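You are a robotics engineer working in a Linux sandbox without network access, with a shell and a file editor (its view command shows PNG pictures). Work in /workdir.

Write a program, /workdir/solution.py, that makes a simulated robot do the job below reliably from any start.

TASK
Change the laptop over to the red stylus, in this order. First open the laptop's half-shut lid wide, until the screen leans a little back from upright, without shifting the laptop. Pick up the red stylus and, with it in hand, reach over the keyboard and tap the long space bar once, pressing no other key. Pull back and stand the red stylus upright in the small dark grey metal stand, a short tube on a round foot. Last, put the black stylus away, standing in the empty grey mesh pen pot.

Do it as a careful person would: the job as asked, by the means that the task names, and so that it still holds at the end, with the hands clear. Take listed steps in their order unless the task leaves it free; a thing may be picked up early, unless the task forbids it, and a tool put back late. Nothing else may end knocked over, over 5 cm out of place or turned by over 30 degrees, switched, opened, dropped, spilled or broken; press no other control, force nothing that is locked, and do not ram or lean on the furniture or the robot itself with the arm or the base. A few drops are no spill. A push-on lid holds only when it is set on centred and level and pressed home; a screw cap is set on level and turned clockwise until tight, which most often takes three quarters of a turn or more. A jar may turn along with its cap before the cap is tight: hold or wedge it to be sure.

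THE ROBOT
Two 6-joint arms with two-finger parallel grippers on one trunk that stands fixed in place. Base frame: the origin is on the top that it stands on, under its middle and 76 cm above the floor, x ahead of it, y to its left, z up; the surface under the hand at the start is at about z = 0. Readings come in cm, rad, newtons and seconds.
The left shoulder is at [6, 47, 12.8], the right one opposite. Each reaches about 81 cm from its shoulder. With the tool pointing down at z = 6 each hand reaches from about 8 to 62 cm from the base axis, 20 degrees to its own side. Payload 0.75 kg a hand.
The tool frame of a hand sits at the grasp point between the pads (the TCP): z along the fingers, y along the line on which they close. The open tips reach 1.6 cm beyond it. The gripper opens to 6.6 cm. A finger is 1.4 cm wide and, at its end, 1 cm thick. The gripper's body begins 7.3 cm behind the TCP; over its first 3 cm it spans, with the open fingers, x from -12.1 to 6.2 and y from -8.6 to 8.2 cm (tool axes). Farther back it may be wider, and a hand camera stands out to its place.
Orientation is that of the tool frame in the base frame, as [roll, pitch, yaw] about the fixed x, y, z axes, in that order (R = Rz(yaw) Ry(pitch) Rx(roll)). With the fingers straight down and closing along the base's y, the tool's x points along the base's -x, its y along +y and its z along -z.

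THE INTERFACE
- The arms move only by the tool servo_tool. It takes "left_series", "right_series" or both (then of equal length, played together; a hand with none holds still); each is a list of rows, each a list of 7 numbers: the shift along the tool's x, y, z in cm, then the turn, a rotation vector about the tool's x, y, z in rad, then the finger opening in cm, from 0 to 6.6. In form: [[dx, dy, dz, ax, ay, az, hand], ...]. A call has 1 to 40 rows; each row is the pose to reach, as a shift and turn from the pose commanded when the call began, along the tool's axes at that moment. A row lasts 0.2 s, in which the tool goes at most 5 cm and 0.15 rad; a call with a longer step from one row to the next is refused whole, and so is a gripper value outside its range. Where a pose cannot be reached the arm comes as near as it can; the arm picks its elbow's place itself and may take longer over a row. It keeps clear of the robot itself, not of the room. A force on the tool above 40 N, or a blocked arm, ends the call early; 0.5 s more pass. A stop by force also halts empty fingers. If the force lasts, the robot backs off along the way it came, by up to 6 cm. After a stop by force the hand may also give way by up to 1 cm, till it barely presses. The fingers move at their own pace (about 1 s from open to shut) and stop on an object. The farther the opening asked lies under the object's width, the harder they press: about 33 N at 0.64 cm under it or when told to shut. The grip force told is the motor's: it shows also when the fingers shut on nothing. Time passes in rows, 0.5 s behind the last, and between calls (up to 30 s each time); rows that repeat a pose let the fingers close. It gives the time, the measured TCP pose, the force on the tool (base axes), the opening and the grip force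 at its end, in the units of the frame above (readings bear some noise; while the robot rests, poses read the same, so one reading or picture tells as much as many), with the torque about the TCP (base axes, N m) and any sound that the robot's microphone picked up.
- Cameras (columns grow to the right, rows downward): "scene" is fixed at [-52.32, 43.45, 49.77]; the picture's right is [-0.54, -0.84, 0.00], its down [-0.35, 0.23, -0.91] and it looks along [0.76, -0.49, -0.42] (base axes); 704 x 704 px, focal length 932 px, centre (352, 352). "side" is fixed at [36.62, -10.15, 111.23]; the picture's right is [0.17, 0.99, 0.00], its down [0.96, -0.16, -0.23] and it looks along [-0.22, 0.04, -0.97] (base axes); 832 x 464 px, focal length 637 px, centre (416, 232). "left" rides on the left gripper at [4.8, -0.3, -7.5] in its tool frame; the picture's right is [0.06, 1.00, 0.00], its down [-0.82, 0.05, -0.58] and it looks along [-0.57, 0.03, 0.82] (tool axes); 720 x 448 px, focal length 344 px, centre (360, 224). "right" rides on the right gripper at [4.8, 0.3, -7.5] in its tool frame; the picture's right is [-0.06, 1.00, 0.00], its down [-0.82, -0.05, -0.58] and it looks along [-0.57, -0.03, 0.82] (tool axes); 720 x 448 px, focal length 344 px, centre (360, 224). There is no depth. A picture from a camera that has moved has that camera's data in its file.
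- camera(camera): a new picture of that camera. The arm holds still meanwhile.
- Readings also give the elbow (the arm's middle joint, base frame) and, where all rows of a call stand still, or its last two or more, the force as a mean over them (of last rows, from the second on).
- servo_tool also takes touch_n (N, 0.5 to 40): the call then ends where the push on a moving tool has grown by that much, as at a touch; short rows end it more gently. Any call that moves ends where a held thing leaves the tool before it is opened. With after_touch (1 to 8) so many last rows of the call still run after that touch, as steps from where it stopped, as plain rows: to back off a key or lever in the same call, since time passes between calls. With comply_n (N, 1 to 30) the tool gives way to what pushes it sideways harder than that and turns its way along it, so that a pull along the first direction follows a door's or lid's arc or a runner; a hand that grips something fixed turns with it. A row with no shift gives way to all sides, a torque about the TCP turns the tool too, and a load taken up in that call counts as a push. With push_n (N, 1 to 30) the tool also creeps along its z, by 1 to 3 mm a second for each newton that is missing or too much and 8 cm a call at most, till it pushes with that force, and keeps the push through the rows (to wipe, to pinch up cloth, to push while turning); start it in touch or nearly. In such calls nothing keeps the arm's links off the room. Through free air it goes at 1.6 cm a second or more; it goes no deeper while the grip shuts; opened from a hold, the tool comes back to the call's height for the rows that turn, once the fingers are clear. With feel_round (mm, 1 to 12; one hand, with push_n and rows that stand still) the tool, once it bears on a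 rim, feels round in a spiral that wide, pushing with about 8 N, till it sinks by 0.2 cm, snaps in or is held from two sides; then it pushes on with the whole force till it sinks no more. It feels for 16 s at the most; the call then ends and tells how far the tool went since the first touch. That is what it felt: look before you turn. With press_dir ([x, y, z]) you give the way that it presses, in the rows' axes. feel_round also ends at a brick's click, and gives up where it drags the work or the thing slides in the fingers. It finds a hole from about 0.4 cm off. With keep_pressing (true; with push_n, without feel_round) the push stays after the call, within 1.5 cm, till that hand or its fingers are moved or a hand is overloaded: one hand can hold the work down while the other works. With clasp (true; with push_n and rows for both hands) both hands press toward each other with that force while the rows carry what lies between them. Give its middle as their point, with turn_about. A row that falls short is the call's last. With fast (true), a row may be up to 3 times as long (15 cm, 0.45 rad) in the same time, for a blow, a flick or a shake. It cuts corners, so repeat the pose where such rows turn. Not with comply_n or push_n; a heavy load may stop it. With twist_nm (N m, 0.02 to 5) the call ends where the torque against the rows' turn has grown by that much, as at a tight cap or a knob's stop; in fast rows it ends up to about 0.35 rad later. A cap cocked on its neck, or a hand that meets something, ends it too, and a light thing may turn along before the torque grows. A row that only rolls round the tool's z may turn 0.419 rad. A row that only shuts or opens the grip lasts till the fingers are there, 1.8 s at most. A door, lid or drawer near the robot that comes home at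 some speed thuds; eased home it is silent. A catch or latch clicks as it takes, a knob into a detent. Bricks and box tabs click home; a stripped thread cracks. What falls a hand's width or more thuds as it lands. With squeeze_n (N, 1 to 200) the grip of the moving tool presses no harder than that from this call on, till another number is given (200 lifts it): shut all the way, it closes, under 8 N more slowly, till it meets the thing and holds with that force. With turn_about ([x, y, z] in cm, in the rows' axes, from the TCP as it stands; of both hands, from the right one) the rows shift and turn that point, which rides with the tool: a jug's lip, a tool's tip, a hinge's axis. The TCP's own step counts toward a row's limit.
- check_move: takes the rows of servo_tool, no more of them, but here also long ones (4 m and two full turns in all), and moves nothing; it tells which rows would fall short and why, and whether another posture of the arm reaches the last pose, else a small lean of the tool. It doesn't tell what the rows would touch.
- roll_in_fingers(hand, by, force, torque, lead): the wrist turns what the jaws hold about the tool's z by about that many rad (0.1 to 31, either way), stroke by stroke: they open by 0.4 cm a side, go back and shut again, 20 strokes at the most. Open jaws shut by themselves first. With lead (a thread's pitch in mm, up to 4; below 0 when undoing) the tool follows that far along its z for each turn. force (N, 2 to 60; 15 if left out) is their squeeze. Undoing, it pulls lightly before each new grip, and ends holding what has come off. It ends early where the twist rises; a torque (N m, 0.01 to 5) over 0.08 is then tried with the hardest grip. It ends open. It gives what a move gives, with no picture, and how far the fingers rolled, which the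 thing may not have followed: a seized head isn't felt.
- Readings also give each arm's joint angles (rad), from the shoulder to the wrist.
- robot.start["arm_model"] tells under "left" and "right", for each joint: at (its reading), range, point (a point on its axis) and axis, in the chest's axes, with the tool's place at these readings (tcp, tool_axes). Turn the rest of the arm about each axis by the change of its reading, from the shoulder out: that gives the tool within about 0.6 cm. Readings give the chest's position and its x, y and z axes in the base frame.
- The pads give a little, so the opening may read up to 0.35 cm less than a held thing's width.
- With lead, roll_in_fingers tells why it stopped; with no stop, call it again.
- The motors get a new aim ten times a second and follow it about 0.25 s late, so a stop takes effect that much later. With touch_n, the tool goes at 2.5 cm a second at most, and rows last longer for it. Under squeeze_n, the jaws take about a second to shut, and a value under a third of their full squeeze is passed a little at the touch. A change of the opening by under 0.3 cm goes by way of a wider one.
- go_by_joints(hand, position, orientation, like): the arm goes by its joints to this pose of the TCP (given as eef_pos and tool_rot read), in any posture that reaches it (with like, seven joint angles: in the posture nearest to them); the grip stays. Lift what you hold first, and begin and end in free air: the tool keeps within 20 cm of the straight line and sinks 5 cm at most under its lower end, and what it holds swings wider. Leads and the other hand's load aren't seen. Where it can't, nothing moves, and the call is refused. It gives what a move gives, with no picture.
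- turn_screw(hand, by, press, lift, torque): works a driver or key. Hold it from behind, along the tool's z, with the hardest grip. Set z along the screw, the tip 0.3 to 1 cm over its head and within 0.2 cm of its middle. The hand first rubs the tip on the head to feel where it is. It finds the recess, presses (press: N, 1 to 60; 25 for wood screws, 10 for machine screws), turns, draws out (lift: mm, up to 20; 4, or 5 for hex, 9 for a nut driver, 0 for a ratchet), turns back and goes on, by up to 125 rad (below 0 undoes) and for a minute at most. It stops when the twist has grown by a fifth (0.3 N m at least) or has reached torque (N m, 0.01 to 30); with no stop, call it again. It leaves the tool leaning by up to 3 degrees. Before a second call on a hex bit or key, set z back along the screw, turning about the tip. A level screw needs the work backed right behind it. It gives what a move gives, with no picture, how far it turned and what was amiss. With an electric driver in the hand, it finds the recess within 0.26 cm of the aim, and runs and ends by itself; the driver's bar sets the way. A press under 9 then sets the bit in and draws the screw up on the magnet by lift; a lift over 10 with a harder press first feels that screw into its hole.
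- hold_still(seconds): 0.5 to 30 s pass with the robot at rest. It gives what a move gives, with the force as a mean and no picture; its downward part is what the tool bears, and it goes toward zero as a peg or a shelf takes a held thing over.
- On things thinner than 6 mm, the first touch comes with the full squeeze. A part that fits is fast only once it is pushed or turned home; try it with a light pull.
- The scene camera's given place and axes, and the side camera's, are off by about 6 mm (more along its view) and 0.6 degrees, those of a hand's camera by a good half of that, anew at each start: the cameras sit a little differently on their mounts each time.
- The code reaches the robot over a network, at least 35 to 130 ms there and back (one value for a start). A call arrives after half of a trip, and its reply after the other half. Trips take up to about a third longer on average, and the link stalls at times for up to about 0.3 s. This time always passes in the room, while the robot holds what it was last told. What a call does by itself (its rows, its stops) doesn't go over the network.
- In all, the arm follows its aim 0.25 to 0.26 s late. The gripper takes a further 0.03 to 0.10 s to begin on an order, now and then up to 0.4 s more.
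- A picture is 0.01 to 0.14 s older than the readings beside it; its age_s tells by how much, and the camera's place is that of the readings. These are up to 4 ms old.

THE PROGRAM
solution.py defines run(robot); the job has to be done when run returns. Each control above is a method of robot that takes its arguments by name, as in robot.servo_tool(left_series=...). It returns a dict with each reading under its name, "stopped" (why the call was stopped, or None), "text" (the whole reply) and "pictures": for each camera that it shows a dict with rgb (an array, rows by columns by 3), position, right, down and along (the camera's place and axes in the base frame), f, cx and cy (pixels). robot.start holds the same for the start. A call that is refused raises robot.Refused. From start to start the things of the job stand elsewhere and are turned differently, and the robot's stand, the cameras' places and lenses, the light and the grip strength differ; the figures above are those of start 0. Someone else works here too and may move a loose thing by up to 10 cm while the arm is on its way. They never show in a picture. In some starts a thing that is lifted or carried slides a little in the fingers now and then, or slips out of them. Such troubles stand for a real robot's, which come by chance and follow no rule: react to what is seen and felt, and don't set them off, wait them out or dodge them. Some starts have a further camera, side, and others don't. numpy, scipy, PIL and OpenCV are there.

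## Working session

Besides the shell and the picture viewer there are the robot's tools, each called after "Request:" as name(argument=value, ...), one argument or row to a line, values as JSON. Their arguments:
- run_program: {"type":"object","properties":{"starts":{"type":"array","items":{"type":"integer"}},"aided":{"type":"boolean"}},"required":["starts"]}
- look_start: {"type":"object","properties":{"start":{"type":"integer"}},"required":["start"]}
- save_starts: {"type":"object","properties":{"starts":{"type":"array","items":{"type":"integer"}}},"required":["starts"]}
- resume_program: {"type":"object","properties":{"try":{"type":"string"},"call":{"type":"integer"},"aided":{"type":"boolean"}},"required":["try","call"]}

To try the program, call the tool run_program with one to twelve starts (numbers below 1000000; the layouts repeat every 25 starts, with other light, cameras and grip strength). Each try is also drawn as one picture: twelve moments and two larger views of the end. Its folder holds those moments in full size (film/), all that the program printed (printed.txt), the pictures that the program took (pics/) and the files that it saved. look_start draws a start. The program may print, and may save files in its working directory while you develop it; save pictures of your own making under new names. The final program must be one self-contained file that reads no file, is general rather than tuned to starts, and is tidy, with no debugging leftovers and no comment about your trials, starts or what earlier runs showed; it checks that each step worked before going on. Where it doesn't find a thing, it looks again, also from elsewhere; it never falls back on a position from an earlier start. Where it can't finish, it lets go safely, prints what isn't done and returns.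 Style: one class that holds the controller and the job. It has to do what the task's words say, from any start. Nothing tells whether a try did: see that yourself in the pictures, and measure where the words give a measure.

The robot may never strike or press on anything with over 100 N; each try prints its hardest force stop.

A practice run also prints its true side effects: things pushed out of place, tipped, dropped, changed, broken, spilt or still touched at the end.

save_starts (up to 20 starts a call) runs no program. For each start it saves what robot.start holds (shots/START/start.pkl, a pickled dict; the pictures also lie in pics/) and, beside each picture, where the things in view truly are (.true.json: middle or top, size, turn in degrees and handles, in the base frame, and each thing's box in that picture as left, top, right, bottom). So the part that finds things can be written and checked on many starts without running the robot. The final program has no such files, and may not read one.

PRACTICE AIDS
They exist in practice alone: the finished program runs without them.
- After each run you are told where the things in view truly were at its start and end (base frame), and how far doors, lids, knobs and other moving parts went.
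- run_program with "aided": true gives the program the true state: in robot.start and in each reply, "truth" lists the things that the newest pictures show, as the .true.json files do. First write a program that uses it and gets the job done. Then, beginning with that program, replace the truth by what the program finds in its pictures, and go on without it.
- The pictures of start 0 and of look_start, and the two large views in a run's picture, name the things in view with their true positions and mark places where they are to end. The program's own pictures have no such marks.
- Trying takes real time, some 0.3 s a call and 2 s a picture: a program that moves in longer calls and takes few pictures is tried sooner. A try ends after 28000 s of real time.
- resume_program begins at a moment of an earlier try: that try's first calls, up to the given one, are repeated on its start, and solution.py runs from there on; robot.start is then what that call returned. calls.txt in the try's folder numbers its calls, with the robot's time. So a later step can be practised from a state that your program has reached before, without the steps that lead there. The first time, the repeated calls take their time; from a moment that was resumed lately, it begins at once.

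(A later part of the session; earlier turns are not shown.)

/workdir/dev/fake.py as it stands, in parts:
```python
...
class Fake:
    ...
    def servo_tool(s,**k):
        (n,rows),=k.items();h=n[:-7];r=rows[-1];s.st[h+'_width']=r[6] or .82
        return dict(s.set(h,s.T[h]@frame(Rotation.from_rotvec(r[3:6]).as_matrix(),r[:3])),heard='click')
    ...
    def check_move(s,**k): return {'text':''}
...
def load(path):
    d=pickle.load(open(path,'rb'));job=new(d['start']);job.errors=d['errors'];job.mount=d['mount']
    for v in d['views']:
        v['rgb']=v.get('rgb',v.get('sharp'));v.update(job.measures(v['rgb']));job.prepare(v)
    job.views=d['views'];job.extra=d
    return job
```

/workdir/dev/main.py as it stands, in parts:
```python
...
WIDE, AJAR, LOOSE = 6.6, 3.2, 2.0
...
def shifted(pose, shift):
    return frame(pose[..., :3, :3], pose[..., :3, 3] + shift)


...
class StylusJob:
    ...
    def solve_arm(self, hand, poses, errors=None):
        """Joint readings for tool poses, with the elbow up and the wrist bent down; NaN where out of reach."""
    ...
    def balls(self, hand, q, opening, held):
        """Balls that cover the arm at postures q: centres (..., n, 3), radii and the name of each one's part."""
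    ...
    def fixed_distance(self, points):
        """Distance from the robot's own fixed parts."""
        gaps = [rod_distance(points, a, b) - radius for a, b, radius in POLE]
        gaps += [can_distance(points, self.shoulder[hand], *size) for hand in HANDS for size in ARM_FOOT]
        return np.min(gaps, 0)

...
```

Request:
run_program(
  starts=[103,104,105,106,107,110,114,115],
)

```text
start 103: the program ran to its end; ended at 297 s after 229 calls; force stops 0; side effects: none; picture: runs/022_start103/film.png
truly, at the start (base frame, cm): laptop lid middle [42.2, 5.2, 7.8], turned to 35.0 degrees (shut 0.0, open 105.0); stylus middle [18.9, -1.0, 0.5], turned -179.0 degrees; space bar middle [39.5, 7.3, 1.1], slid to -0.0 (shut 0.0, open 0.1); stylus stand top [5.9, -19.4, 0.8], turned -46.0 degrees; stylus middle [11.1, 16.4, 0.5], turned -168.0 degrees; pens top [42.7, -28.7, 0.4], turned 177.0 degrees; trackpad middle [33.5, 4.4, 0.8], slid to -0.0 (shut 0.0, open 0.1); left alt key middle [39.0, 13.0, 1.1], slid to -0.0 (shut 0.0, open 0.1); fn key middle [38.8, 14.9, 1.1], slid to -0.0 (shut 0.0, open 0.1); left ctrl key middle [38.6, 17.3, 1.1], slid to -0.0 (shut 0.0, open 0.1); right arrow key middle [40.3, -7.9, 1.1], slid to -0.0 (shut 0.0, open 0.1); down arrow key middle [40.2, -6.0, 1.1], slid to -0.0 (shut 0.0, open 0.1); letter z key middle [40.9, 13.7, 1.1], slid to -0.0 (shut 0.0, open 0.1); letter x key middle [41.0, 11.8, 1.1], slid to -0.0 (shut 0.0, open 0.1); left arrow key middle [40.0, -4.1, 1.1], slid to -0.0 (shut 0.0, open 0.1); letter c key middle [41.2, 9.9, 1.1], slid to -0.0 (shut 0.0, open 0.1)
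truly, at the end (base frame, cm): laptop lid middle [54.2, 6.2, 11.7], turned to 103.9 degrees (shut 0.0, open 105.0); stylus middle [6.3, -19.4, 6.9], turned -23.0 degrees; space bar middle [39.5, 7.3, 1.1], slid to -0.0 (shut 0.0, open 0.1); stylus stand top [5.7, -19.2, 0.8], turned -46.0 degrees; stylus middle [43.0, -26.8, 6.2], turned 84.0 degrees; pens top [42.7, -28.7, 0.4], turned 177.0 degrees; mug middle [33.0, -51.0, 5.3], turned 115.0 degrees; charging plug middle [30.0, 47.6, 0.4], turned 180.0 degrees; coaster middle [33.7, -52.6, 0.3], turned -90.0 degrees; charging cord middle [22.3, 53.4, 0.2]; memory card middle [19.2, -41.5, 0.1], turned -20.0 degrees; teaspoon middle [35.0, -60.5, 0.7], turned -6.0 degrees; pen pot middle [42.7, -28.7, 4.9], turned 177.0 degrees; sticky notes middle [46.0, -57.0, 0.5], turned -76.0 degrees; computer mouse middle [12.5, -31.0, 1.9], turned 6.0 degrees; power bank middle [16.5, 67.0, 1.2], turned -90.0 degrees
truly, parts that move: laptop lid turns from 0 (shut) to 105 (open) degrees: 35 at the start, 35 to 103.9 on the way, 103.9 at the end; space bar slides from 0 (shut) to 1 (open) mm: -0 at the start, -0 to -0 on the way, -0 at the end; trackpad slides from 0 (shut) to 1 (open) mm: -0 at the start, -0 to -0 on the way, -0 at the end; left alt key slides from 0 (shut) to 1 (open) mm: -0 at the start, -0 to -0 on the way, -0 at the end; fn key slides from 0 (shut) to 1 (open) mm: -0 at the start, -0 to -0 on the way, -0 at the end; left ctrl key slides from 0 (shut) to 1 (open) mm: -0 at the start, -0 to -0 on the way, -0 at the end; right arrow key slides from 0 (shut) to 1 (open) mm: -0 at the start, -0 to -0 on the way, -0 at the end; down arrow key slides from 0 (shut) to 1 (open) mm: -0 at the start, -0 to -0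 on the way, -0 at the end
All steps are done.

start 104: the program ran to its end; ended at 247 s after 196 calls; force stops 0; side effects: none; picture: runs/022_start104/film.png
truly, at the start (base frame, cm): laptop lid middle [42.2, 15.2, 7.8], turned to 35.0 degrees (shut 0.0, open 105.0); stylus middle [12.7, 7.7, 0.5], turned 65.0 degrees; space bar middle [39.5, 17.3, 1.1], slid to -0.0 (shut 0.0, open 0.1); stylus stand top [13.1, -4.5, 0.8], turned -174.0 degrees; stylus middle [23.8, 11.6, 0.5], turned -98.0 degrees; pens top [41.8, -23.3, 0.4], turned -50.0 degrees; mug middle [33.0, -41.0, 5.3], turned 115.0 degrees; coaster middle [33.8, -42.6, 0.3], turned -90.0 degrees; teaspoon middle [35.0, -50.5, 0.7], turned -6.0 degrees; trackpad middle [33.5, 14.4, 0.8], slid to -0.0 (shut 0.0, open 0.1); left alt key middle [39.0, 23.0, 1.1], slid to -0.0 (shut 0.0, open 0.1); fn key middle [38.8, 24.9, 1.1], slid to -0.0 (shut 0.0, open 0.1); left ctrl key middle [38.6, 27.3, 1.1], slid to -0.0 (shut 0.0, open 0.1); letter x key middle [41.0, 21.8, 1.1], slid to -0.0 (shut 0.0, open 0.1); letter c key middle [41.2, 19.9, 1.1], slid to -0.0 (shut 0.0, open 0.1); letter z key middle [40.9, 23.7, 1.1], slid to -0.0 (shut 0.0, open 0.1)
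truly, at the end (base frame, cm): laptop lid middle [54.3, 16.3, 11.6], turned to 104.5 degrees (shut 0.0, open 105.0); stylus middle [13.3, -4.9, 6.9], turned -84.0 degrees; space bar middle [39.5, 17.3, 1.1], slid to -0.0 (shut 0.0, open 0.1); stylus stand top [13.1, -4.5, 0.8], turned -174.0 degrees; stylus middle [43.4, -24.8, 6.2], turned -62.0 degrees; pens top [41.9, -23.3, 0.4], turned -50.0 degrees; mug middle [33.0, -41.0, 5.3], turned 115.0 degrees; coaster middle [33.8, -42.6, 0.3], turned -90.0 degrees; teaspoon middle [35.0, -50.5, 0.7], turned -6.0 degrees; charging plug middle [30.0, 57.6, 0.4], turned -180.0 degrees; lid middle [53.0, -71.0, 21.0], turned -90.0 degrees; kitchen timer dial middle [38.0, -68.0, 4.8], turned to 0.0 degrees (shut 0.0, open 355.0); sticky notes middle [46.0, -47.0, 0.5], turned -76.0 degrees; charging cord middle [22.3, 63.4, 0.2]; memory card middle [19.2, -31.5, 0.1], turned -20.0 degrees; kitchen timer middle [38.0, -68.0, 1.7], turned -100.0 degrees
truly, parts that move: laptop lid turns from 0 (shut) to 105 (open) degrees: 35 at the start, 35 to 104.5 on the way, 104.5 at the end; space bar slides from 0 (shut) to 1 (open) mm: -0 at the start, -0 to -0 on the way, -0 at the end; trackpad slides from 0 (shut) to 1 (open) mm: -0 at the start, -0 to -0 on the way, -0 at the end; left alt key slides from 0 (shut) to 1 (open) mm: -0 at the start, -0 to -0 on the way, -0 at the end; fn key slides from 0 (shut) to 1 (open) mm: -0 at the start, -0 to -0 on the way, -0 at the end; left ctrl key slides from 0 (shut) to 1 (open) mm: -0 at the start, -0 to -0 on the way, -0 at the end; letter x key slides from 0 (shut) to 1 (open) mm: -0 at the start, -0 to -0 on the way, -0 at the end; letter c key slides from 0 (shut) to 1 (open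) mm: -0 at the start, -0 to -0 on the way, -0 at the end
All steps are done.

start 105: the program ran to its end; ended at 322 s after 238 calls; force stops 0; side effects: none; picture: runs/022_start105/film.png
truly, at the start (base frame, cm): laptop lid middle [42.2, 5.2, 7.8], turned to 35.0 degrees (shut 0.0, open 105.0); stylus middle [14.4, 6.4, 0.5], turned -79.0 degrees; space bar middle [39.5, 7.3, 1.1], slid to -0.0 (shut 0.0, open 0.1); stylus stand top [24.1, -26.9, 0.8], turned 174.0 degrees; stylus middle [23.3, 29.5, 0.5], turned -98.0 degrees; pens top [44.8, -29.2, 0.4], turned 100.0 degrees; trackpad middle [33.5, 4.4, 0.8], slid to -0.0 (shut 0.0, open 0.1); left alt key middle [39.0, 13.0, 1.1], slid to -0.0 (shut 0.0, open 0.1); fn key middle [38.8, 14.9, 1.1], slid to -0.0 (shut 0.0, open 0.1); right arrow key middle [40.3, -7.9, 1.1], slid to -0.0 (shut 0.0, open 0.1); down arrow key middle [40.2, -6.0, 1.1], slid to -0.0 (shut 0.0, open 0.1); left arrow key middle [40.0, -4.1, 1.1], slid to -0.0 (shut 0.0, open 0.1); letter c key middle [41.2, 9.9, 1.1], slid to -0.0 (shut 0.0, open 0.1); letter x key middle [41.0, 11.8, 1.1], slid to -0.0 (shut 0.0, open 0.1); left ctrl key middle [38.6, 17.3, 1.1], slid to -0.0 (shut 0.0, open 0.1); letter v key middle [41.4, 8.0, 1.1], slid to -0.0 (shut 0.0, open 0.1)
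truly, at the end (base frame, cm): laptop lid middle [54.2, 6.2, 11.7], turned to 104.1 degrees (shut 0.0, open 105.0); stylus middle [24.1, -27.1, 6.9], turned -27.0 degrees; space bar middle [39.5, 7.3, 1.1], slid to -0.0 (shut 0.0, open 0.1); stylus stand top [24.1, -26.9, 0.8], turned 174.0 degrees; stylus middle [45.4, -27.2, 6.2], turned 72.0 degrees; pens top [44.8, -29.2, 0.4], turned 100.0 degrees; mug middle [33.0, -51.0, 5.3], turned 115.0 degrees; charging plug middle [30.0, 47.6, 0.4], turned 180.0 degrees; coaster middle [33.7, -52.6, 0.3], turned -90.0 degrees; charging cord middle [22.3, 53.4, 0.2]; memory card middle [19.2, -41.5, 0.1], turned -20.0 degrees; teaspoon middle [35.0, -60.5, 0.7], turned -6.0 degrees; pen pot middle [44.8, -29.2, 4.9], turned 100.0 degrees; sticky notes middle [46.0, -57.0, 0.5], turned -76.0 degrees; stylus stand middle [24.1, -26.9, 2.5], turned 174.0 degrees; computer mouse middle [12.5, -31.0, 1.9], turned 6.0 degrees
truly, parts that move: laptop lid turns from 0 (shut) to 105 (open) degrees: 35 at the start, 35 to 104.1 on the way, 104.1 at the end; space bar slides from 0 (shut) to 1 (open) mm: -0 at the start, -0 to -0 on the way, -0 at the end; trackpad slides from 0 (shut) to 1 (open) mm: -0 at the start, -0 to -0 on the way, -0 at the end; left alt key slides from 0 (shut) to 1 (open) mm: -0 at the start, -0 to -0 on the way, -0 at the end; fn key slides from 0 (shut) to 1 (open) mm: -0 at the start, -0 to -0 on the way, -0 at the end; right arrow key slides from 0 (shut) to 1 (open) mm: -0 at the start, -0 to -0 on the way, -0 at the end; down arrow key slides from 0 (shut) to 1 (open) mm: -0 at the start, -0 to -0 on the way, -0 at the end; left arrow key slides from 0 (shut) to 1 (open) mm: -0 at the start, -0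 to -0 on the way, -0 at the end
All steps are done.

start 106: the program ran to its end; ended at 308 s after 252 calls; force stops 0; side effects: none; picture: runs/022_start106/film.png
truly, at the start (base frame, cm): laptop lid middle [42.2, 10.2, 7.8], turned to 35.0 degrees (shut 0.0, open 105.0); stylus middle [24.0, 2.3, 0.5], turned -98.0 degrees; space bar middle [39.5, 12.3, 1.1], slid to -0.0 (shut 0.0, open 0.1); stylus stand top [16.2, -2.1, 0.8], turned -134.0 degrees; stylus middle [7.3, 18.4, 0.5], turned 17.0 degrees; pens top [26.2, -28.0, 0.4], turned -30.0 degrees; mug middle [33.0, -46.0, 5.3], turned 115.0 degrees; coaster middle [33.8, -47.6, 0.3], turned -90.0 degrees; fn key middle [38.8, 19.9, 1.1], slid to -0.0 (shut 0.0, open 0.1); left ctrl key middle [38.6, 22.3, 1.1], slid to -0.0 (shut 0.0, open 0.1); left alt key middle [39.0, 18.0, 1.1], slid to -0.0 (shut 0.0, open 0.1); left shift key middle [40.6, 21.8, 1.1], slid to -0.0 (shut 0.0, open 0.1); letter z key middle [40.9, 18.7, 1.1], slid to -0.0 (shut 0.0, open 0.1); teaspoon middle [35.0, -55.5, 0.7], turned -6.0 degrees; letter x key middle [41.0, 16.8, 1.1], slid to -0.0 (shut 0.0, open 0.1); trackpad middle [33.5, 9.4, 0.8], slid to -0.0 (shut 0.0, open 0.1)
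truly, at the end (base frame, cm): laptop lid middle [54.2, 11.2, 11.7], turned to 104.0 degrees (shut 0.0, open 105.0); stylus middle [16.3, -2.2, 6.9], turned 1.0 degrees; space bar middle [39.5, 12.3, 1.1], slid to -0.0 (shut 0.0, open 0.1); stylus stand top [16.2, -2.0, 0.8], turned -134.0 degrees; stylus middle [26.1, -26.1, 6.3], turned 86.0 degrees; pens top [26.2, -28.0, 0.4], turned -30.0 degrees; mug middle [33.0, -46.0, 5.3], turned 115.0 degrees; coaster middle [33.8, -47.6, 0.3], turned -90.0 degrees; charging plug middle [30.0, 52.6, 0.4], turned -180.0 degrees; teaspoon middle [35.0, -55.5, 0.7], turned -6.0 degrees; pen pot middle [26.2, -28.0, 4.9], turned -30.0 degrees; charging cord middle [22.3, 58.4, 0.2]; memory card middle [19.2, -36.5, 0.1], turned -20.0 degrees; sticky notes middle [46.0, -52.0, 0.5], turned -76.0 degrees; lid middle [53.0, -76.0, 21.0], turned -90.0 degrees; kitchen timer dial middle [38.0, -73.0, 4.8], turned to 0.0 degrees (shut 0.0, open 355.0)
truly, parts that move: laptop lid turns from 0 (shut) to 105 (open) degrees: 35 at the start, 35 to 104 on the way, 104 at the end; space bar slides from 0 (shut) to 1 (open) mm: -0 at the start, -0 to -0 on the way, -0 at the end; fn key slides from 0 (shut) to 1 (open) mm: -0 at the start, -0 to -0 on the way, -0 at the end; left ctrl key slides from 0 (shut) to 1 (open) mm: -0 at the start, -0 to -0 on the way, -0 at the end; left alt key slides from 0 (shut) to 1 (open) mm: -0 at the start, -0 to -0 on the way, -0 at the end; left shift key slides from 0 (shut) to 1 (open) mm: -0 at the start, -0 to -0 on the way, -0 at the end; letter z key slides from 0 (shut) to 1 (open) mm: -0 at the start, -0 to -0 on the way, -0 at the end; letter x key slides from 0 (shut) to 1 (open) mm: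 -0 at the start, -0 to -0 on the way, -0 at the end
Trying to stand the red stylus in the stand: the red stylus didn't go into the stand.
All steps are done.

start 107: the program ran to its end; ended at 305 s after 230 calls; force stops 0; side effects: none; picture: runs/022_start107/film.png
truly, at the start (base frame, cm): laptop lid middle [42.2, 5.2, 7.8], turned to 35.0 degrees (shut 0.0, open 105.0); stylus middle [14.2, -8.7, 0.5], turned 21.0 degrees; space bar middle [39.5, 7.3, 1.1], slid to -0.0 (shut 0.0, open 0.1); stylus stand top [24.6, -19.0, 0.8], turned -167.0 degrees; stylus middle [13.1, 10.2, 0.5], turned 125.0 degrees; pens top [35.9, -20.5, 0.4], turned 90.0 degrees; pen pot middle [35.9, -20.5, 4.9], turned 90.0 degrees; stylus stand middle [24.6, -19.0, 2.5], turned -167.0 degrees; trackpad middle [33.5, 4.4, 0.8], slid to -0.0 (shut 0.0, open 0.1); left alt key middle [39.0, 13.0, 1.1], slid to -0.0 (shut 0.0, open 0.1); letter x key middle [41.0, 11.8, 1.1], slid to -0.0 (shut 0.0, open 0.1); letter c key middle [41.2, 9.9, 1.1], slid to -0.0 (shut 0.0, open 0.1); letter v key middle [41.4, 8.0, 1.1], slid to -0.0 (shut 0.0, open 0.1); letter b key middle [41.5, 6.1, 1.1], slid to -0.0 (shut 0.0, open 0.1); letter d key middle [43.0, 11.0, 1.2], slid to -0.0 (shut 0.0, open 0.1); letter f key middle [43.2, 9.1, 1.2], slid to -0.0 (shut 0.0, open 0.1)
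truly, at the end (base frame, cm): laptop lid middle [54.2, 6.2, 11.7], turned to 104.1 degrees (shut 0.0, open 105.0); stylus middle [24.9, -18.6, 6.9], turned 41.0 degrees; space bar middle [39.5, 7.3, 1.1], slid to -0.0 (shut 0.0, open 0.1); stylus stand top [24.6, -18.9, 0.8], turned -167.0 degrees; stylus middle [37.8, -19.9, 6.2], turned 39.0 degrees; pens top [36.0, -20.5, 0.4], turned 90.0 degrees; mug middle [33.0, -51.0, 5.3], turned 115.0 degrees; charging plug middle [30.0, 47.6, 0.4], turned 180.0 degrees; coaster middle [33.7, -52.6, 0.3], turned -90.0 degrees; charging cord middle [22.3, 53.4, 0.2]; memory card middle [19.2, -41.5, 0.1], turned -20.0 degrees; teaspoon middle [35.0, -60.5, 0.7], turned -6.0 degrees; sticky notes middle [46.0, -57.0, 0.5], turned -76.0 degrees; computer mouse middle [12.5, -31.0, 1.9], turned 6.0 degrees; pen pot middle [36.0, -20.5, 4.9], turned 90.0 degrees; power bank middle [16.5, 67.0, 1.2], turned -90.0 degrees
truly, parts that move: laptop lid turns from 0 (shut) to 105 (open) degrees: 35 at the start, 35 to 104.1 on the way, 104.1 at the end; space bar slides from 0 (shut) to 1 (open) mm: -0 at the start, -0 to -0 on the way, -0 at the end; trackpad slides from 0 (shut) to 1 (open) mm: -0 at the start, -0 to -0 on the way, -0 at the end; left alt key slides from 0 (shut) to 1 (open) mm: -0 at the start, -0 to -0 on the way, -0 at the end; letter x key slides from 0 (shut) to 1 (open) mm: -0 at the start, -0 to -0 on the way, -0 at the end; letter c key slides from 0 (shut) to 1 (open) mm: -0 at the start, -0 to -0 on the way, -0 at the end; letter v key slides from 0 (shut) to 1 (open) mm: -0 at the start, -0 to -0 on the way, -0 at the end; letter b key slides from 0 (shut) to 1 (open) mm: -0 at the start, -0 to -0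 on the way, -0 at the end
All steps are done.

start 110: the program ran to its end; ended at 324 s after 249 calls; force stops 0; side effects: none; picture: runs/022_start110/film.png
truly, at the start (base frame, cm): laptop lid middle [42.2, 5.2, 7.8], turned to 35.0 degrees (shut 0.0, open 105.0); stylus middle [20.3, 2.8, 0.5], turned 39.0 degrees; space bar middle [39.5, 7.3, 1.1], slid to -0.0 (shut 0.0, open 0.1); stylus stand top [21.7, -13.4, 0.8], turned 180.0 degrees; stylus middle [11.6, 24.7, 0.5], turned 139.0 degrees; pens top [46.6, -25.5, 0.4], turned -64.0 degrees; stylus stand middle [21.7, -13.4, 2.5], turned 180.0 degrees; fn key middle [38.8, 14.9, 1.1], slid to -0.0 (shut 0.0, open 0.1); left ctrl key middle [38.6, 17.3, 1.1], slid to -0.0 (shut 0.0, open 0.1); left alt key middle [39.0, 13.0, 1.1], slid to -0.0 (shut 0.0, open 0.1); right arrow key middle [40.3, -7.9, 1.1], slid to -0.0 (shut 0.0, open 0.1); trackpad middle [33.5, 4.4, 0.8], slid to -0.0 (shut 0.0, open 0.1); down arrow key middle [40.2, -6.0, 1.1], slid to -0.0 (shut 0.0, open 0.1); left arrow key middle [40.0, -4.1, 1.1], slid to -0.0 (shut 0.0, open 0.1); up arrow key middle [41.1, -5.9, 1.1], slid to -0.0 (shut 0.0, open 0.1); left shift key middle [40.6, 16.8, 1.1], slid to -0.0 (shut 0.0, open 0.1)
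truly, at the end (base frame, cm): laptop lid middle [54.3, 6.2, 11.6], turned to 104.6 degrees (shut 0.0, open 105.0); stylus middle [21.5, -13.7, 6.9], turned -142.0 degrees; space bar middle [39.5, 7.3, 1.1], slid to -0.0 (shut 0.0, open 0.1); stylus stand top [21.8, -13.3, 0.8], turned -180.0 degrees; stylus middle [47.6, -23.7, 6.2], turned 60.0 degrees; pens top [46.6, -25.5, 0.4], turned -64.0 degrees; mug middle [33.0, -51.0, 5.3], turned 115.0 degrees; charging plug middle [30.0, 47.6, 0.4], turned 180.0 degrees; coaster middle [33.7, -52.6, 0.3], turned -90.0 degrees; charging cord middle [22.3, 53.4, 0.2]; teaspoon middle [35.0, -60.5, 0.7], turned -6.0 degrees; sticky notes middle [46.0, -57.0, 0.5], turned -76.0 degrees; computer mouse middle [12.5, -31.0, 1.9], turned 6.0 degrees; pen pot middle [46.6, -25.5, 4.9], turned -64.0 degrees; power bank middle [16.5, 67.0, 1.2], turned -90.0 degrees; blue cap middle [55.5, 57.1, 1.8], turned 2.0 degrees
truly, parts that move: laptop lid turns from 0 (shut) to 105 (open) degrees: 35 at the start, 35 to 104.6 on the way, 104.6 at the end; space bar slides from 0 (shut) to 1 (open) mm: -0 at the start, -0 to -0 on the way, -0 at the end; fn key slides from 0 (shut) to 1 (open) mm: -0 at the start, -0 to -0 on the way, -0 at the end; left ctrl key slides from 0 (shut) to 1 (open) mm: -0 at the start, -0 to -0 on the way, -0 at the end; left alt key slides from 0 (shut) to 1 (open) mm: -0 at the start, -0 to -0 on the way, -0 at the end; right arrow key slides from 0 (shut) to 1 (open) mm: -0 at the start, -0 to -0 on the way, -0 at the end; trackpad slides from 0 (shut) to 1 (open) mm: -0 at the start, -0 to -0 on the way, -0 at the end; down arrow key slides from 0 (shut) to 1 (open) mm: -0 at the start, -0 to -0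 on the way, -0 at the end
Trying to stand the red stylus in the stand: the red stylus didn't go into the stand.
All steps are done.

start 114: the program ran to its end; ended at 282 s after 225 calls; force stops 0; side effects: none; picture: runs/022_start114/film.png
truly, at the start (base frame, cm): laptop lid middle [42.2, 10.2, 7.8], turned to 35.0 degrees (shut 0.0, open 105.0); stylus middle [20.3, -1.6, 0.5], turned 135.0 degrees; space bar middle [39.5, 12.3, 1.1], slid to -0.0 (shut 0.0, open 0.1); stylus stand top [2.8, -13.5, 0.8], turned 85.0 degrees; stylus middle [16.0, 25.3, 0.5], turned -114.0 degrees; pens top [44.8, -27.1, 0.4], turned -126.0 degrees; trackpad middle [33.5, 9.4, 0.8], slid to -0.0 (shut 0.0, open 0.1); left alt key middle [39.0, 18.0, 1.1], slid to -0.0 (shut 0.0, open 0.1); right arrow key middle [40.3, -2.9, 1.1], slid to -0.0 (shut 0.0, open 0.1); fn key middle [38.8, 19.9, 1.1], slid to -0.0 (shut 0.0, open 0.1); down arrow key middle [40.2, -1.0, 1.1], slid to -0.0 (shut 0.0, open 0.1); letter c key middle [41.2, 14.9, 1.1], slid to -0.0 (shut 0.0, open 0.1); left ctrl key middle [38.6, 22.3, 1.1], slid to -0.0 (shut 0.0, open 0.1); letter x key middle [41.0, 16.8, 1.1], slid to -0.0 (shut 0.0, open 0.1); letter v key middle [41.4, 13.0, 1.1], slid to -0.0 (shut 0.0, open 0.1); letter z key middle [40.9, 18.7, 1.1], slid to -0.0 (shut 0.0, open 0.1)
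truly, at the end (base frame, cm): laptop lid middle [54.1, 11.2, 11.7], turned to 103.2 degrees (shut 0.0, open 105.0); stylus middle [3.1, -13.4, 6.9], turned 35.0 degrees; space bar middle [39.5, 12.3, 1.1], slid to -0.0 (shut 0.0, open 0.1); stylus stand top [2.8, -13.4, 0.8], turned 85.0 degrees; stylus middle [43.8, -25.3, 6.2], turned 114.0 degrees; pens top [44.8, -27.1, 0.4], turned -126.0 degrees; mug middle [33.0, -46.0, 5.3], turned 115.0 degrees; coaster middle [33.8, -47.6, 0.3], turned -90.0 degrees; charging plug middle [30.0, 52.6, 0.4], turned -180.0 degrees; teaspoon middle [35.0, -55.5, 0.7], turned -6.0 degrees; charging cord middle [22.3, 58.4, 0.2]; memory card middle [19.2, -36.5, 0.1], turned -20.0 degrees; sticky notes middle [46.0, -52.0, 0.5], turned -76.0 degrees; pen pot middle [44.8, -27.1, 4.9], turned -126.0 degrees; lid middle [53.0, -76.0, 21.0], turned -90.0 degrees; kitchen timer dial middle [38.0, -73.0, 4.8], turned to 0.0 degrees (shut 0.0, open 355.0)
truly, parts that move: laptop lid turns from 0 (shut) to 105 (open) degrees: 35 at the start, 35 to 103.2 on the way, 103.2 at the end; space bar slides from 0 (shut) to 1 (open) mm: -0 at the start, -0 to -0 on the way, -0 at the end; trackpad slides from 0 (shut) to 1 (open) mm: -0 at the start, -0 to -0 on the way, -0 at the end; left alt key slides from 0 (shut) to 1 (open) mm: -0 at the start, -0 to -0 on the way, -0 at the end; right arrow key slides from 0 (shut) to 1 (open) mm: -0 at the start, -0 to -0 on the way, -0 at the end; fn key slides from 0 (shut) to 1 (open) mm: -0 at the start, -0 to -0 on the way, -0 at the end; down arrow key slides from 0 (shut) to 1 (open) mm: -0 at the start, -0 to -0 on the way, -0 at the end; letter c key slides from 0 (shut) to 1 (open)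 mm: -0 at the start, -0 to -0 on the way, -0 at the end
All steps are done.

start 115: the program ran to its end; ended at 321 s after 258 calls; force stops 0; side effects: none; picture: runs/022_start115/film.png
truly, at the start (base frame, cm): laptop lid middle [42.2, 10.2, 7.8], turned to 35.0 degrees (shut 0.0, open 105.0); stylus middle [8.6, 6.5, 0.5], turned 72.0 degrees; space bar middle [39.5, 12.3, 1.1], slid to -0.0 (shut 0.0, open 0.1); stylus stand top [19.7, -8.1, 0.8], turned 145.0 degrees; stylus middle [8.9, 19.9, 0.5], turned -115.0 degrees; pens top [44.8, -18.9, 0.4], turned -140.0 degrees; mug middle [33.0, -46.0, 5.3], turned 115.0 degrees; coaster middle [33.8, -47.6, 0.3], turned -90.0 degrees; left ctrl key middle [38.6, 22.3, 1.1], slid to -0.0 (shut 0.0, open 0.1); fn key middle [38.8, 19.9, 1.1], slid to -0.0 (shut 0.0, open 0.1); left alt key middle [39.0, 18.0, 1.1], slid to -0.0 (shut 0.0, open 0.1); teaspoon middle [35.0, -55.5, 0.7], turned -6.0 degrees; left shift key middle [40.6, 21.8, 1.1], slid to -0.0 (shut 0.0, open 0.1); letter z key middle [40.9, 18.7, 1.1], slid to -0.0 (shut 0.0, open 0.1); trackpad middle [33.5, 9.4, 0.8], slid to -0.0 (shut 0.0, open 0.1); letter x key middle [41.0, 16.8, 1.1], slid to -0.0 (shut 0.0, open 0.1)
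truly, at the end (base frame, cm): laptop lid middle [54.2, 11.2, 11.7], turned to 103.9 degrees (shut 0.0, open 105.0); stylus middle [20.2, -8.3, 6.9], turned -58.0 degrees; space bar middle [39.5, 12.3, 1.1], slid to -0.0 (shut 0.0, open 0.1); stylus stand top [19.8, -8.0, 0.8], turned 144.0 degrees; stylus middle [46.2, -19.2, 6.1], turned -29.0 degrees; pens top [44.8, -18.9, 0.4], turned -140.0 degrees; mug middle [33.0, -46.0, 5.3], turned 115.0 degrees; coaster middle [33.8, -47.6, 0.3], turned -90.0 degrees; charging plug middle [30.0, 52.6, 0.4], turned -180.0 degrees; teaspoon middle [35.0, -55.5, 0.7], turned -6.0 degrees; charging cord middle [22.3, 58.4, 0.2]; memory card middle [19.2, -36.5, 0.1], turned -20.0 degrees; sticky notes middle [46.0, -52.0, 0.5], turned -76.0 degrees; lid middle [53.0, -76.0, 21.0], turned -90.0 degrees; kitchen timer dial middle [38.0, -73.0, 4.8], turned to 0.0 degrees (shut 0.0, open 355.0); tumbler middle [52.0, -64.0, 4.6], turned -90.0 degrees
truly, parts that move: laptop lid turns from 0 (shut) to 105 (open) degrees: 35 at the start, 35 to 103.9 on the way, 103.9 at the end; space bar slides from 0 (shut) to 1 (open) mm: -0 at the start, -0 to -0 on the way, -0 at the end; left ctrl key slides from 0 (shut) to 1 (open) mm: -0 at the start, -0 to -0 on the way, -0 at the end; fn key slides from 0 (shut) to 1 (open) mm: -0 at the start, -0 to -0 on the way, -0 at the end; left alt key slides from 0 (shut) to 1 (open) mm: -0 at the start, -0 to -0 on the way, -0 at the end; left shift key slides from 0 (shut) to 1 (open) mm: -0 at the start, -0 to -0 on the way, -0 at the end; letter z key slides from 0 (shut) to 1 (open) mm: -0 at the start, -0 to -0 on the way, -0 at the end; trackpad slides from 0 (shut) to 1 (open) mm: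 -0 at the start, -0 to -0 on the way, -0 at the end
Trying to put the black stylus in the pen pot: the fingers didn't get down to the black stylus.
Trying to put the black stylus in the pen pot: the fingers didn't get down to the black stylus.
All steps are done.
```

```bash
cd /workdir; python3 dev/scan.py 022; grep -n -B14 -A3 "!!" runs/022_start106/log.txt | cut -c1-170; grep -n -B12 -A3 "!!" runs/022_start110/log.txt | cut -c1-170;  grep -n -B8 -A2 "!!" runs/022_start115/log.txt | cut -c1-170
```

```text
== 022_start103 clicks 1 stow 0.57 0.56 lid 104.3 picks 3 297  real 552
    279 measure_held v37 -> True [-0.5 0. -0.03 -1.82 0.08] q0.34
== 022_start104 clicks 1 stow 0.58 0.47 lid 104.9 picks 2 247  real 476
== 022_start105 clicks 1 stow 0.70 0.57 lid 104.6 picks 3 322  real 580
    194 REFUSED go_by_joints it found no way there; nothing moved
== 022_start106 clicks 1 stow 0.59 0.63 lid 104.2 picks 3 308  real 571
    197 !! stow RuntimeError("the red stylus didn't go into the stand")
== 022_start107 clicks 1 stow 0.59 0.51 lid 104.8 picks 3 305  real 562
== 022_start110 clicks 1 stow 0.58 0.60 lid 104.8 picks 3 324  real 586
    208 !! stow RuntimeError("the red stylus didn't go into the stand")
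== 022_start114 clicks 1 stow 0.66 0.64 lid 103.7 picks 3 282  real 542
== 022_start115 clicks 1 stow 0.62 0.47 lid 104.4 picks 5 321  real 585
    220 settle right . [0.5 0. 1.3] . -> FAILED [-0.13 0.43 -1.35]
    220 !! pick RuntimeError("the fingers didn't get down to the black stylus")
    234 settle right . [0.5 0. 1.3] . -> FAILED [2.91 6.51 -4.47]
    234 !! pick RuntimeError("the fingers didn't get down to the black stylus")
36- 179  stow red stand stand_ways
37- 179   bring red stand stand_ways
38- 181    approach . -> line_up 0.82/0.82 right 174
39- 182    measure_held v26 -> True [ 0.02 -0.01  0.04  0.07  0.19] q0.58
40- 182    find stand v26 [16.24 -2.01] -> True [16.12 -1.92] [0.62, 0.62]
41- 188     #settle line_up miss [-0.14 -0.06 -0.01] F [2. 1. 4.] lag [ -4.   3.  -4. -13.   6.   9.]
42- 189    measure_held v27 -> True [-0.03  0.    0.02  0.06 -0.04] q0.54
43- 189    find stand v27 [16.12 -1.92] -> True [16.28 -2.04] [0.44, 0.44]
44- 191     #settle line_up miss [-0.14 -0.1   0.03] F [ 7. 12. -5.] lag [ 2. 35. -0. -1. -6.  1.]
45- 191     #settle line_up miss [0.02 0.16 0.2 ] F [ 4.  7. -6.] lag [ 1. 35.  2. -6. -3.  5.]
46- 192     #settle line_up miss [-0.09  0.02 -0.06] F [ 0.  1. -8.] lag [ -1.  33.  10. -14.  -3.   9.]
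47- 194   #stow  miss [ 0.05 -0.08 -0.08] F [1. 1. 6.] lag [-1.  0.  4.  5. -5. -8.]
48- 196   #stow  miss [-0.2  -0.05  0.02] F [ 2. -1.  4.] lag [-1.  5. -1. -4. -2. -6.]
49- 197   #stow  miss [-0.16 -0.36 -0.92] F [-3. -6. 12.] lag [ -5. -13.  -3.   2.   3.  -1.]
50: 197  !! stow RuntimeError("the red stylus didn't go into the stand")
51- 199  stow red stand stand_ways
52- 199   bring red stand stand_ways
53- 200    approach . -> line_up 0.82/0.82 right 180
37- 192    measure_held v26 -> True [-0.01 -0.02  0.   -0.57  0.29] q0.57
38- 192    find stand v26 [ 21.05 -13.26] -> True [ 21.15 -13.58] [0.69, 0.68]
39- 198     #settle line_up miss [-0.03 -0.02  0.1 ] F [ 2. -3.  5.] lag [ 3.  5. -0.  1.  3. -7.]
40- 199    measure_held v27 -> True [-0.1  -0.01  0.07  0.2  -0.12] q0.51
41- 199    find stand v27 [ 21.15 -13.58] -> True [ 21.07 -13.32] [0.6, 0.6]
42- 201     #settle line_up miss [-0.15 -0.04  0.1 ] F [  7. -17.  -6.] lag [  3.  45.  -2.  -2. -10.  -2.]
43- 201     #settle line_up miss [-0.12 -0.08  0.09] F [  6. -13.  -6.] lag [ 2. 45. -0. -7. -9.  2.]
44- 202     #settle line_up miss [ 0.15 -0.05 -0.06] F [  4. -11.  -4.] lag [ 0. 44.  2. -2.  1. -2.]
45- 203     #settle line_up miss [-0.06  0.01 -0.14] F [ 0.  4. -7.] lag [-2. 43. 14. -0.  8. -1.]
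46- 205   #stow  miss [ 0.08 -0.01  0.15] F [ 3. -3.  5.] lag [-1.  5.  0. -0.  2. -4.]
47- 206   #stow  miss [-0.11  0.02  0.1 ] F [ 1. -3.  4.] lag [  4.   6.  -1.   5.  -2. -11.]
48- 208   #stow  miss [-0.11  0.22 -1.06] F [ 1. -4. 11.] lag [  3. -11.  -3.   6.  -6.  -0.]
49: 208  !! stow RuntimeError("the red stylus didn't go into the stand")
50- 210  stow red stand stand_ways
51- 210   bring red stand stand_ways
52- 212    approach . -> line_up 0.74/0.82 left 49
48- 204   bring black pot pot_ways
49- 204    pick black .
50- 212     approach . -> pick 3.54/3.54 right tip [-5.01  0.    5.12] dir [-0.82  0.    0.57]
51- 213     find black v29 [ 9.26 19.88  1.13] -> True [ 9.28 19.89 64.66] [0.74, 0.74]
52- 217     find black v30 [ 9.28 19.89  1.13] -> True [ 9.27 19.89 64.76] [0.76, 0.76]
53- 219      #settle pick miss [-0.21  0.17 -1.51] F [-0.  1.  4.] lag [ -1. -17. -12.  21.  40. -27.]
54- 220      #settle pick miss [-0.13  0.43 -1.35] F [0. 7. 2.] lag [ -5. -17. -12.  23.  53. -29.]
55- 220     settle right . [0.5 0.  1.3] . -> FAILED [-0.13  0.43 -1.35]
56: 220    !! pick RuntimeError("the fingers didn't get down to the black stylus")
57- 222  stow black pot pot_ways
58- 222   bring black pot pot_ways
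59- 222    pick black .
60- 225     approach . -> pick 3.54/3.54 right tip [-5.01  0.    5.12] dir [-0.82  0.    0.57]
61- 227     find black v31 [ 9.27 19.89  1.13] -> True [ 9.26 19.87 64.83] [0.75, 0.75]
62- 230     find black v32 [ 9.26 19.87  1.13] -> True [ 9.26 19.86 64.83] [0.75, 0.75]
63- 233      #settle pick miss [ 2.17  4.91 -4.25] F [  1. -17.   1.] lag [  54. -228.  303.  -62.  -12.  103.]
64- 234      #settle pick miss [ 2.91  6.51 -4.47] F [-1. 18. -3.] lag [  72. -274.  370.  -71.  -18.  124.]
65- 234     settle right . [0.5 0.  1.3] . -> FAILED [ 2.91  6.51 -4.47]
66: 234    !! pick RuntimeError("the fingers didn't get down to the black stylus")
67- 235  stow black pot pot_ways
68- 235   bring black pot pot_ways
```

```bash
cd /workdir; awk '$2>200 && $2<240' runs/022_start115/calls.txt | tr '\n' ';'; sed -n 66,95p runs/022_start115/log.txt | cut -c1-170; ls runs/022_start115 runs/022_start115/film; cat dev/fake.py
```

```text
148 201.4 s servo_tool;149 202.7 s servo_tool;150 203.8 s hold_still;151 203.8 s camera;152 206.5 s go_by_joints;153 208.2 s go_by_joints;154 208.3 s check_move;155 208.4 s check_move;156 208.5 s check_move;157 208.6 s check_move;158 210.4 s go_by_joints;159 212.2 s go_by_joints;160 213.3 s hold_still;161 213.4 s camera;162 216.0 s servo_tool;163 217.1 s hold_still;164 217.2 s camera;165 218.9 s servo_tool;166 220.1 s servo_tool;167 221.9 s servo_tool;168 222.8 s check_move;169 222.9 s check_move;170 223.0 s check_move;171 223.1 s check_move;172 224.8 s go_by_joints;173 226.0 s servo_tool;174 227.1 s hold_still;175 227.2 s camera;176 229.3 s servo_tool;177 230.4 s hold_still;178 230.5 s camera;179 233.1 s servo_tool;180 233.9 s servo_tool;181 234.7 s servo_tool;182 235.5 s check_move;183 235.6 s check_move;184 237.4 s go_by_joints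;185 239.1 s go_by_joints;186 239.2 s check_move;187 239.3 s check_move;188 239.4 s check_move;189 239.5 s check_move; 234    !! pick RuntimeError("the fingers didn't get down to the black stylus")
 235  stow black pot pot_ways
 235   bring black pot pot_ways
 235    pick black .
 235      check right hand would fall short: row 1 (row 1: the arm would meet the robot's body; short by 8.2 cm and 0.0 rad; no clear po
 235      check right hand would fall short: row 1 (row 1: the arm would meet the robot's body; short by 7.0 cm and 0.105 rad; no clear 
 243     approach . -> pick 0.55/3.53 left tip [-5.7   0.   -0.35] dir [-0.97  0.   -0.26]
 244     find black v33 [ 9.26 19.86  1.13] -> True [ 9.23 19.84 64.73] [0.48]
 247     find black v34 [ 9.23 19.84  1.13] -> True [ 9.26 19.92 64.35] [0.62, 0.62]
 249      #settle pick miss [-0.03  0.02 -0.12] F [-1.  1. 16.] lag [  4.  -6.  -5. -12.  13.  19.]
 250     grip left . -> w 0.81
 253     measure_held v35 -> True [-0.18  0.02  0.06  1.26  0.35] q0.67
 253    lay left .
 260     approach . -> lay 5.44/5.44 left [18.   12.    1.05]
 261     measure_held v36 -> True [ 0.   -0.    0.02  0.19 -0.06] q0.68
 265      #settle lay miss [ 0.07  0.15 -0.14] F [ 1. -3.  7.] lag [-2.  1. -8. -4. 14.  2.]
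 268    pick black .
 278     approach . -> pick 3.74/3.74 right tip [-4.68  0.    5.62] dir [-0.77  0.    0.64]
 280     find black v37 [17.66 11.95  1.04] -> True [18.   11.98 59.19] [0.73, 0.73]
 284     find black v38 [18.   11.98  1.03] -> True [18.02 12.02 59.2 ] [0.75, 0.75]
 286      #settle pick miss [0.16 0.   0.15] F [-0.  2.  7.] lag [-0.  5. -1. -2.  5.  7.]
 288     grip right . -> w 0.78
 291     measure_held v39 -> True [ 0.11 -0.01  0.1  -0.14  0.21] q0.45
 296    approach . -> line_up -0.03/-0.03 right 310
 298    measure_held v40 -> True [-0.14 -0.01  0.05  0.2  -0.01] q0.49
 298    find pot v40 [ 45.03 -19.31] -> True [ 44.95 -19.52] [0.69, 0.69]
 302     #settle line_up miss [-0.01  0.04  0.2 ] F [1. 3. 6.] lag [-1.  2.  3.  8. -1. -2.]
 303    measure_held v41 -> True [-0.04  0.    0.02  0.2   0.1 ] q0.48
 303    find pot v41 [ 44.95 -19.52] -> True [ 44.97 -19.43] [0.58, 0.19]
 305     #settle line_up miss [0.14 0.07 0.25] F [-11. -11.  -6.] lag [-4.  5. 14.  3. -1. -0.]
runs/022_start115:
calls.txt
film
film.png
log.txt
pics
printed.txt
solution.py
steps.pkl

runs/022_start115/film:
00_0s.png
01_18s.png
02_48s.png
03_60s.png
04_78s.png
05_127s.png
06_151s.png
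07_178s.png
08_210s.png
09_234s.png
10_275s.png
11_321s.png
import sys;sys.path.insert(0,'/workdir/dev')
from main import *
import pickle,time
np.set_printoptions(precision=2,suppress=True,linewidth=170)
class Fake:
    class Refused(Exception): pass
    def __init__(s,start): s.start=start;s.st=dict(start,stopped=None);s.n=0;s.T={h:frame(Rotation.from_euler('xyz',start[h+'_tool_rot']).as_matrix(),start[h+'_eef_pos']) for h in HANDS}
    def set(s,h,T):
        s.T[h]=T;q=s.job.solve_arm(h,T,np.zeros(17));s.n+=1
        k=s.job.slack(h,q);q=np.clip(s.job.joints[h],q+k[0],q+k[1]);T=s.job.read_pose(h,q)
        s.st.update({h+'_joint angles':np.insert(q,2,0),h+'_eef_pos':T[:3,3],h+'_tool_rot':Rotation.from_matrix(T[:3,:3]).as_euler('xyz')})
        return dict(s.st)
    def go_by_joints(s,hand,position,orientation,like): return s.set(hand,frame(Rotation.from_euler('xyz',orientation).as_matrix(),position))
    def servo_tool(s,**k):
        (n,rows),=k.items();h=n[:-7];r=rows[-1];s.st[h+'_width']=r[6] or .82
        return dict(s.set(h,s.T[h]@frame(Rotation.from_rotvec(r[3:6]).as_matrix(),r[:3])),heard='click')
    def hold_still(s,seconds): return dict(s.st)
    def check_move(s,**k): return {'text':''}
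def new(start):
    job=StylusJob(Fake(start));job.robot.job=job;return job
def load(path):
    d=pickle.load(open(path,'rb'));job=new(d['start']);job.errors=d['errors'];job.mount=d['mount']
    for v in d['views']:
        v['rgb']=v.get('rgb',v.get('sharp'));v.update(job.measures(v['rgb']));job.prepare(v)
    job.views=d['views'];job.extra=d
    return job
```

View /workdir/runs/022_start115/film.png

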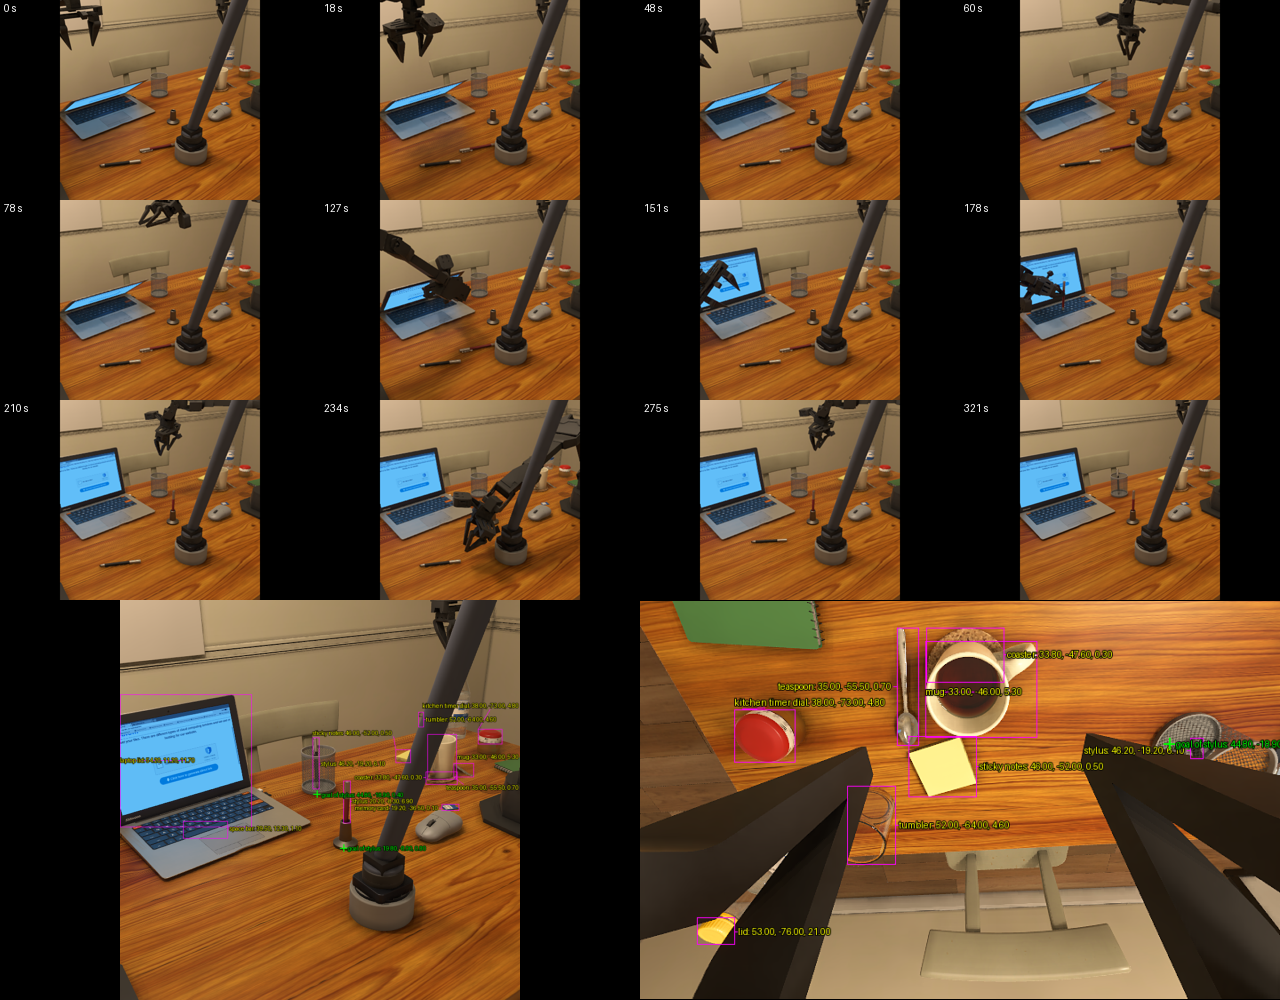

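```bash
cd /workdir; cat > solution.py <<'E'
import numpy as np
from scipy.spatial.transform import Rotation
def run(robot):
    s=robot.start
    h='right'
    R=Rotation.from_euler('xyz',s[h+'_tool_rot']).as_matrix()
    print(h,s[h+'_eef_pos'],s[h+'_joint angles'])
    def rows(ds): return {h+'_series':[list(R.T@np.array(d,float))+[0,0,0,3.2] for d in ds]}
    for ds in ([[0,0,0]],[[0,0,-1]],[[0,0,-2]],[[0,0,-3]],[[0,0,-4]],[[0,0,-z] for z in (1,2,3,4)],[[1,0,-3]],[[-1,0,-3]],[[0,1,-3]],[[0,-1,-3]],[[-1,0,0]],[[-2,0,0]],[[2,0,-3]]):
        print(ds,robot.check_move(**rows(ds))['text'][:330])
    r=robot.servo_tool(**rows([[0,0,-z] for z in (1,2,3,3)]));print(r['text'][:500])
E
cat > dev/g1.py <<'E'
from fake import *
job=load('/workdir/runs/022_start115/steps.pkl');d=job.extra
for n in (30,32):
    v=d['views'][n];job.place=v['place'];job.lid=v['lid'];job.clutter=d['clutter']
    for dz in (0,-3):
        q=job.solve_arm('right',shifted(v['tool'],dz*Z))
        c,r,p=job.balls('right',q,AJAR,None);g=job.fixed_distance(c)-r;g[p=='upper']=99
        print(n,dz,q,g.min(),p[g.argmin()],g.argmin(),c[g.argmin()],[ (k,round(g[p==k].min(),1)) for k in('body','finger','fore')])
E
cd dev; python3 g1.py
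```

```text
30 0 [ 1.61  0.85  0.96 -0.36  0.8   0.63] 4.862769918529047 fore 47 [ 4.25  3.81 22.23] [('body', np.float64(6.2)), ('finger', np.float64(10.3)), ('fore', np.float64(4.9))]
30 -3 [ 1.61  0.89  0.99 -0.38  0.74  0.67] 3.8781046093438096 fore 47 [ 4.25  3.9  19.56] [('body', np.float64(5.3)), ('finger', np.float64(9.7)), ('fore', np.float64(3.9))]
32 0 [ 1.65  0.69  1.18 -0.41  0.77  0.71] 3.435003968115823 body 22 [ 3.44  7.52 11.  ] [('body', np.float64(3.4)), ('finger', np.float64(7.6)), ('fore', np.float64(3.8))]
32 -3 [ 1.65  0.73  1.21 -0.44  0.7   0.75] 2.563471074240164 body 22 [3.44 7.52 8.  ] [('body', np.float64(2.6)), ('finger', np.float64(6.5)), ('fore', np.float64(2.8))]
```

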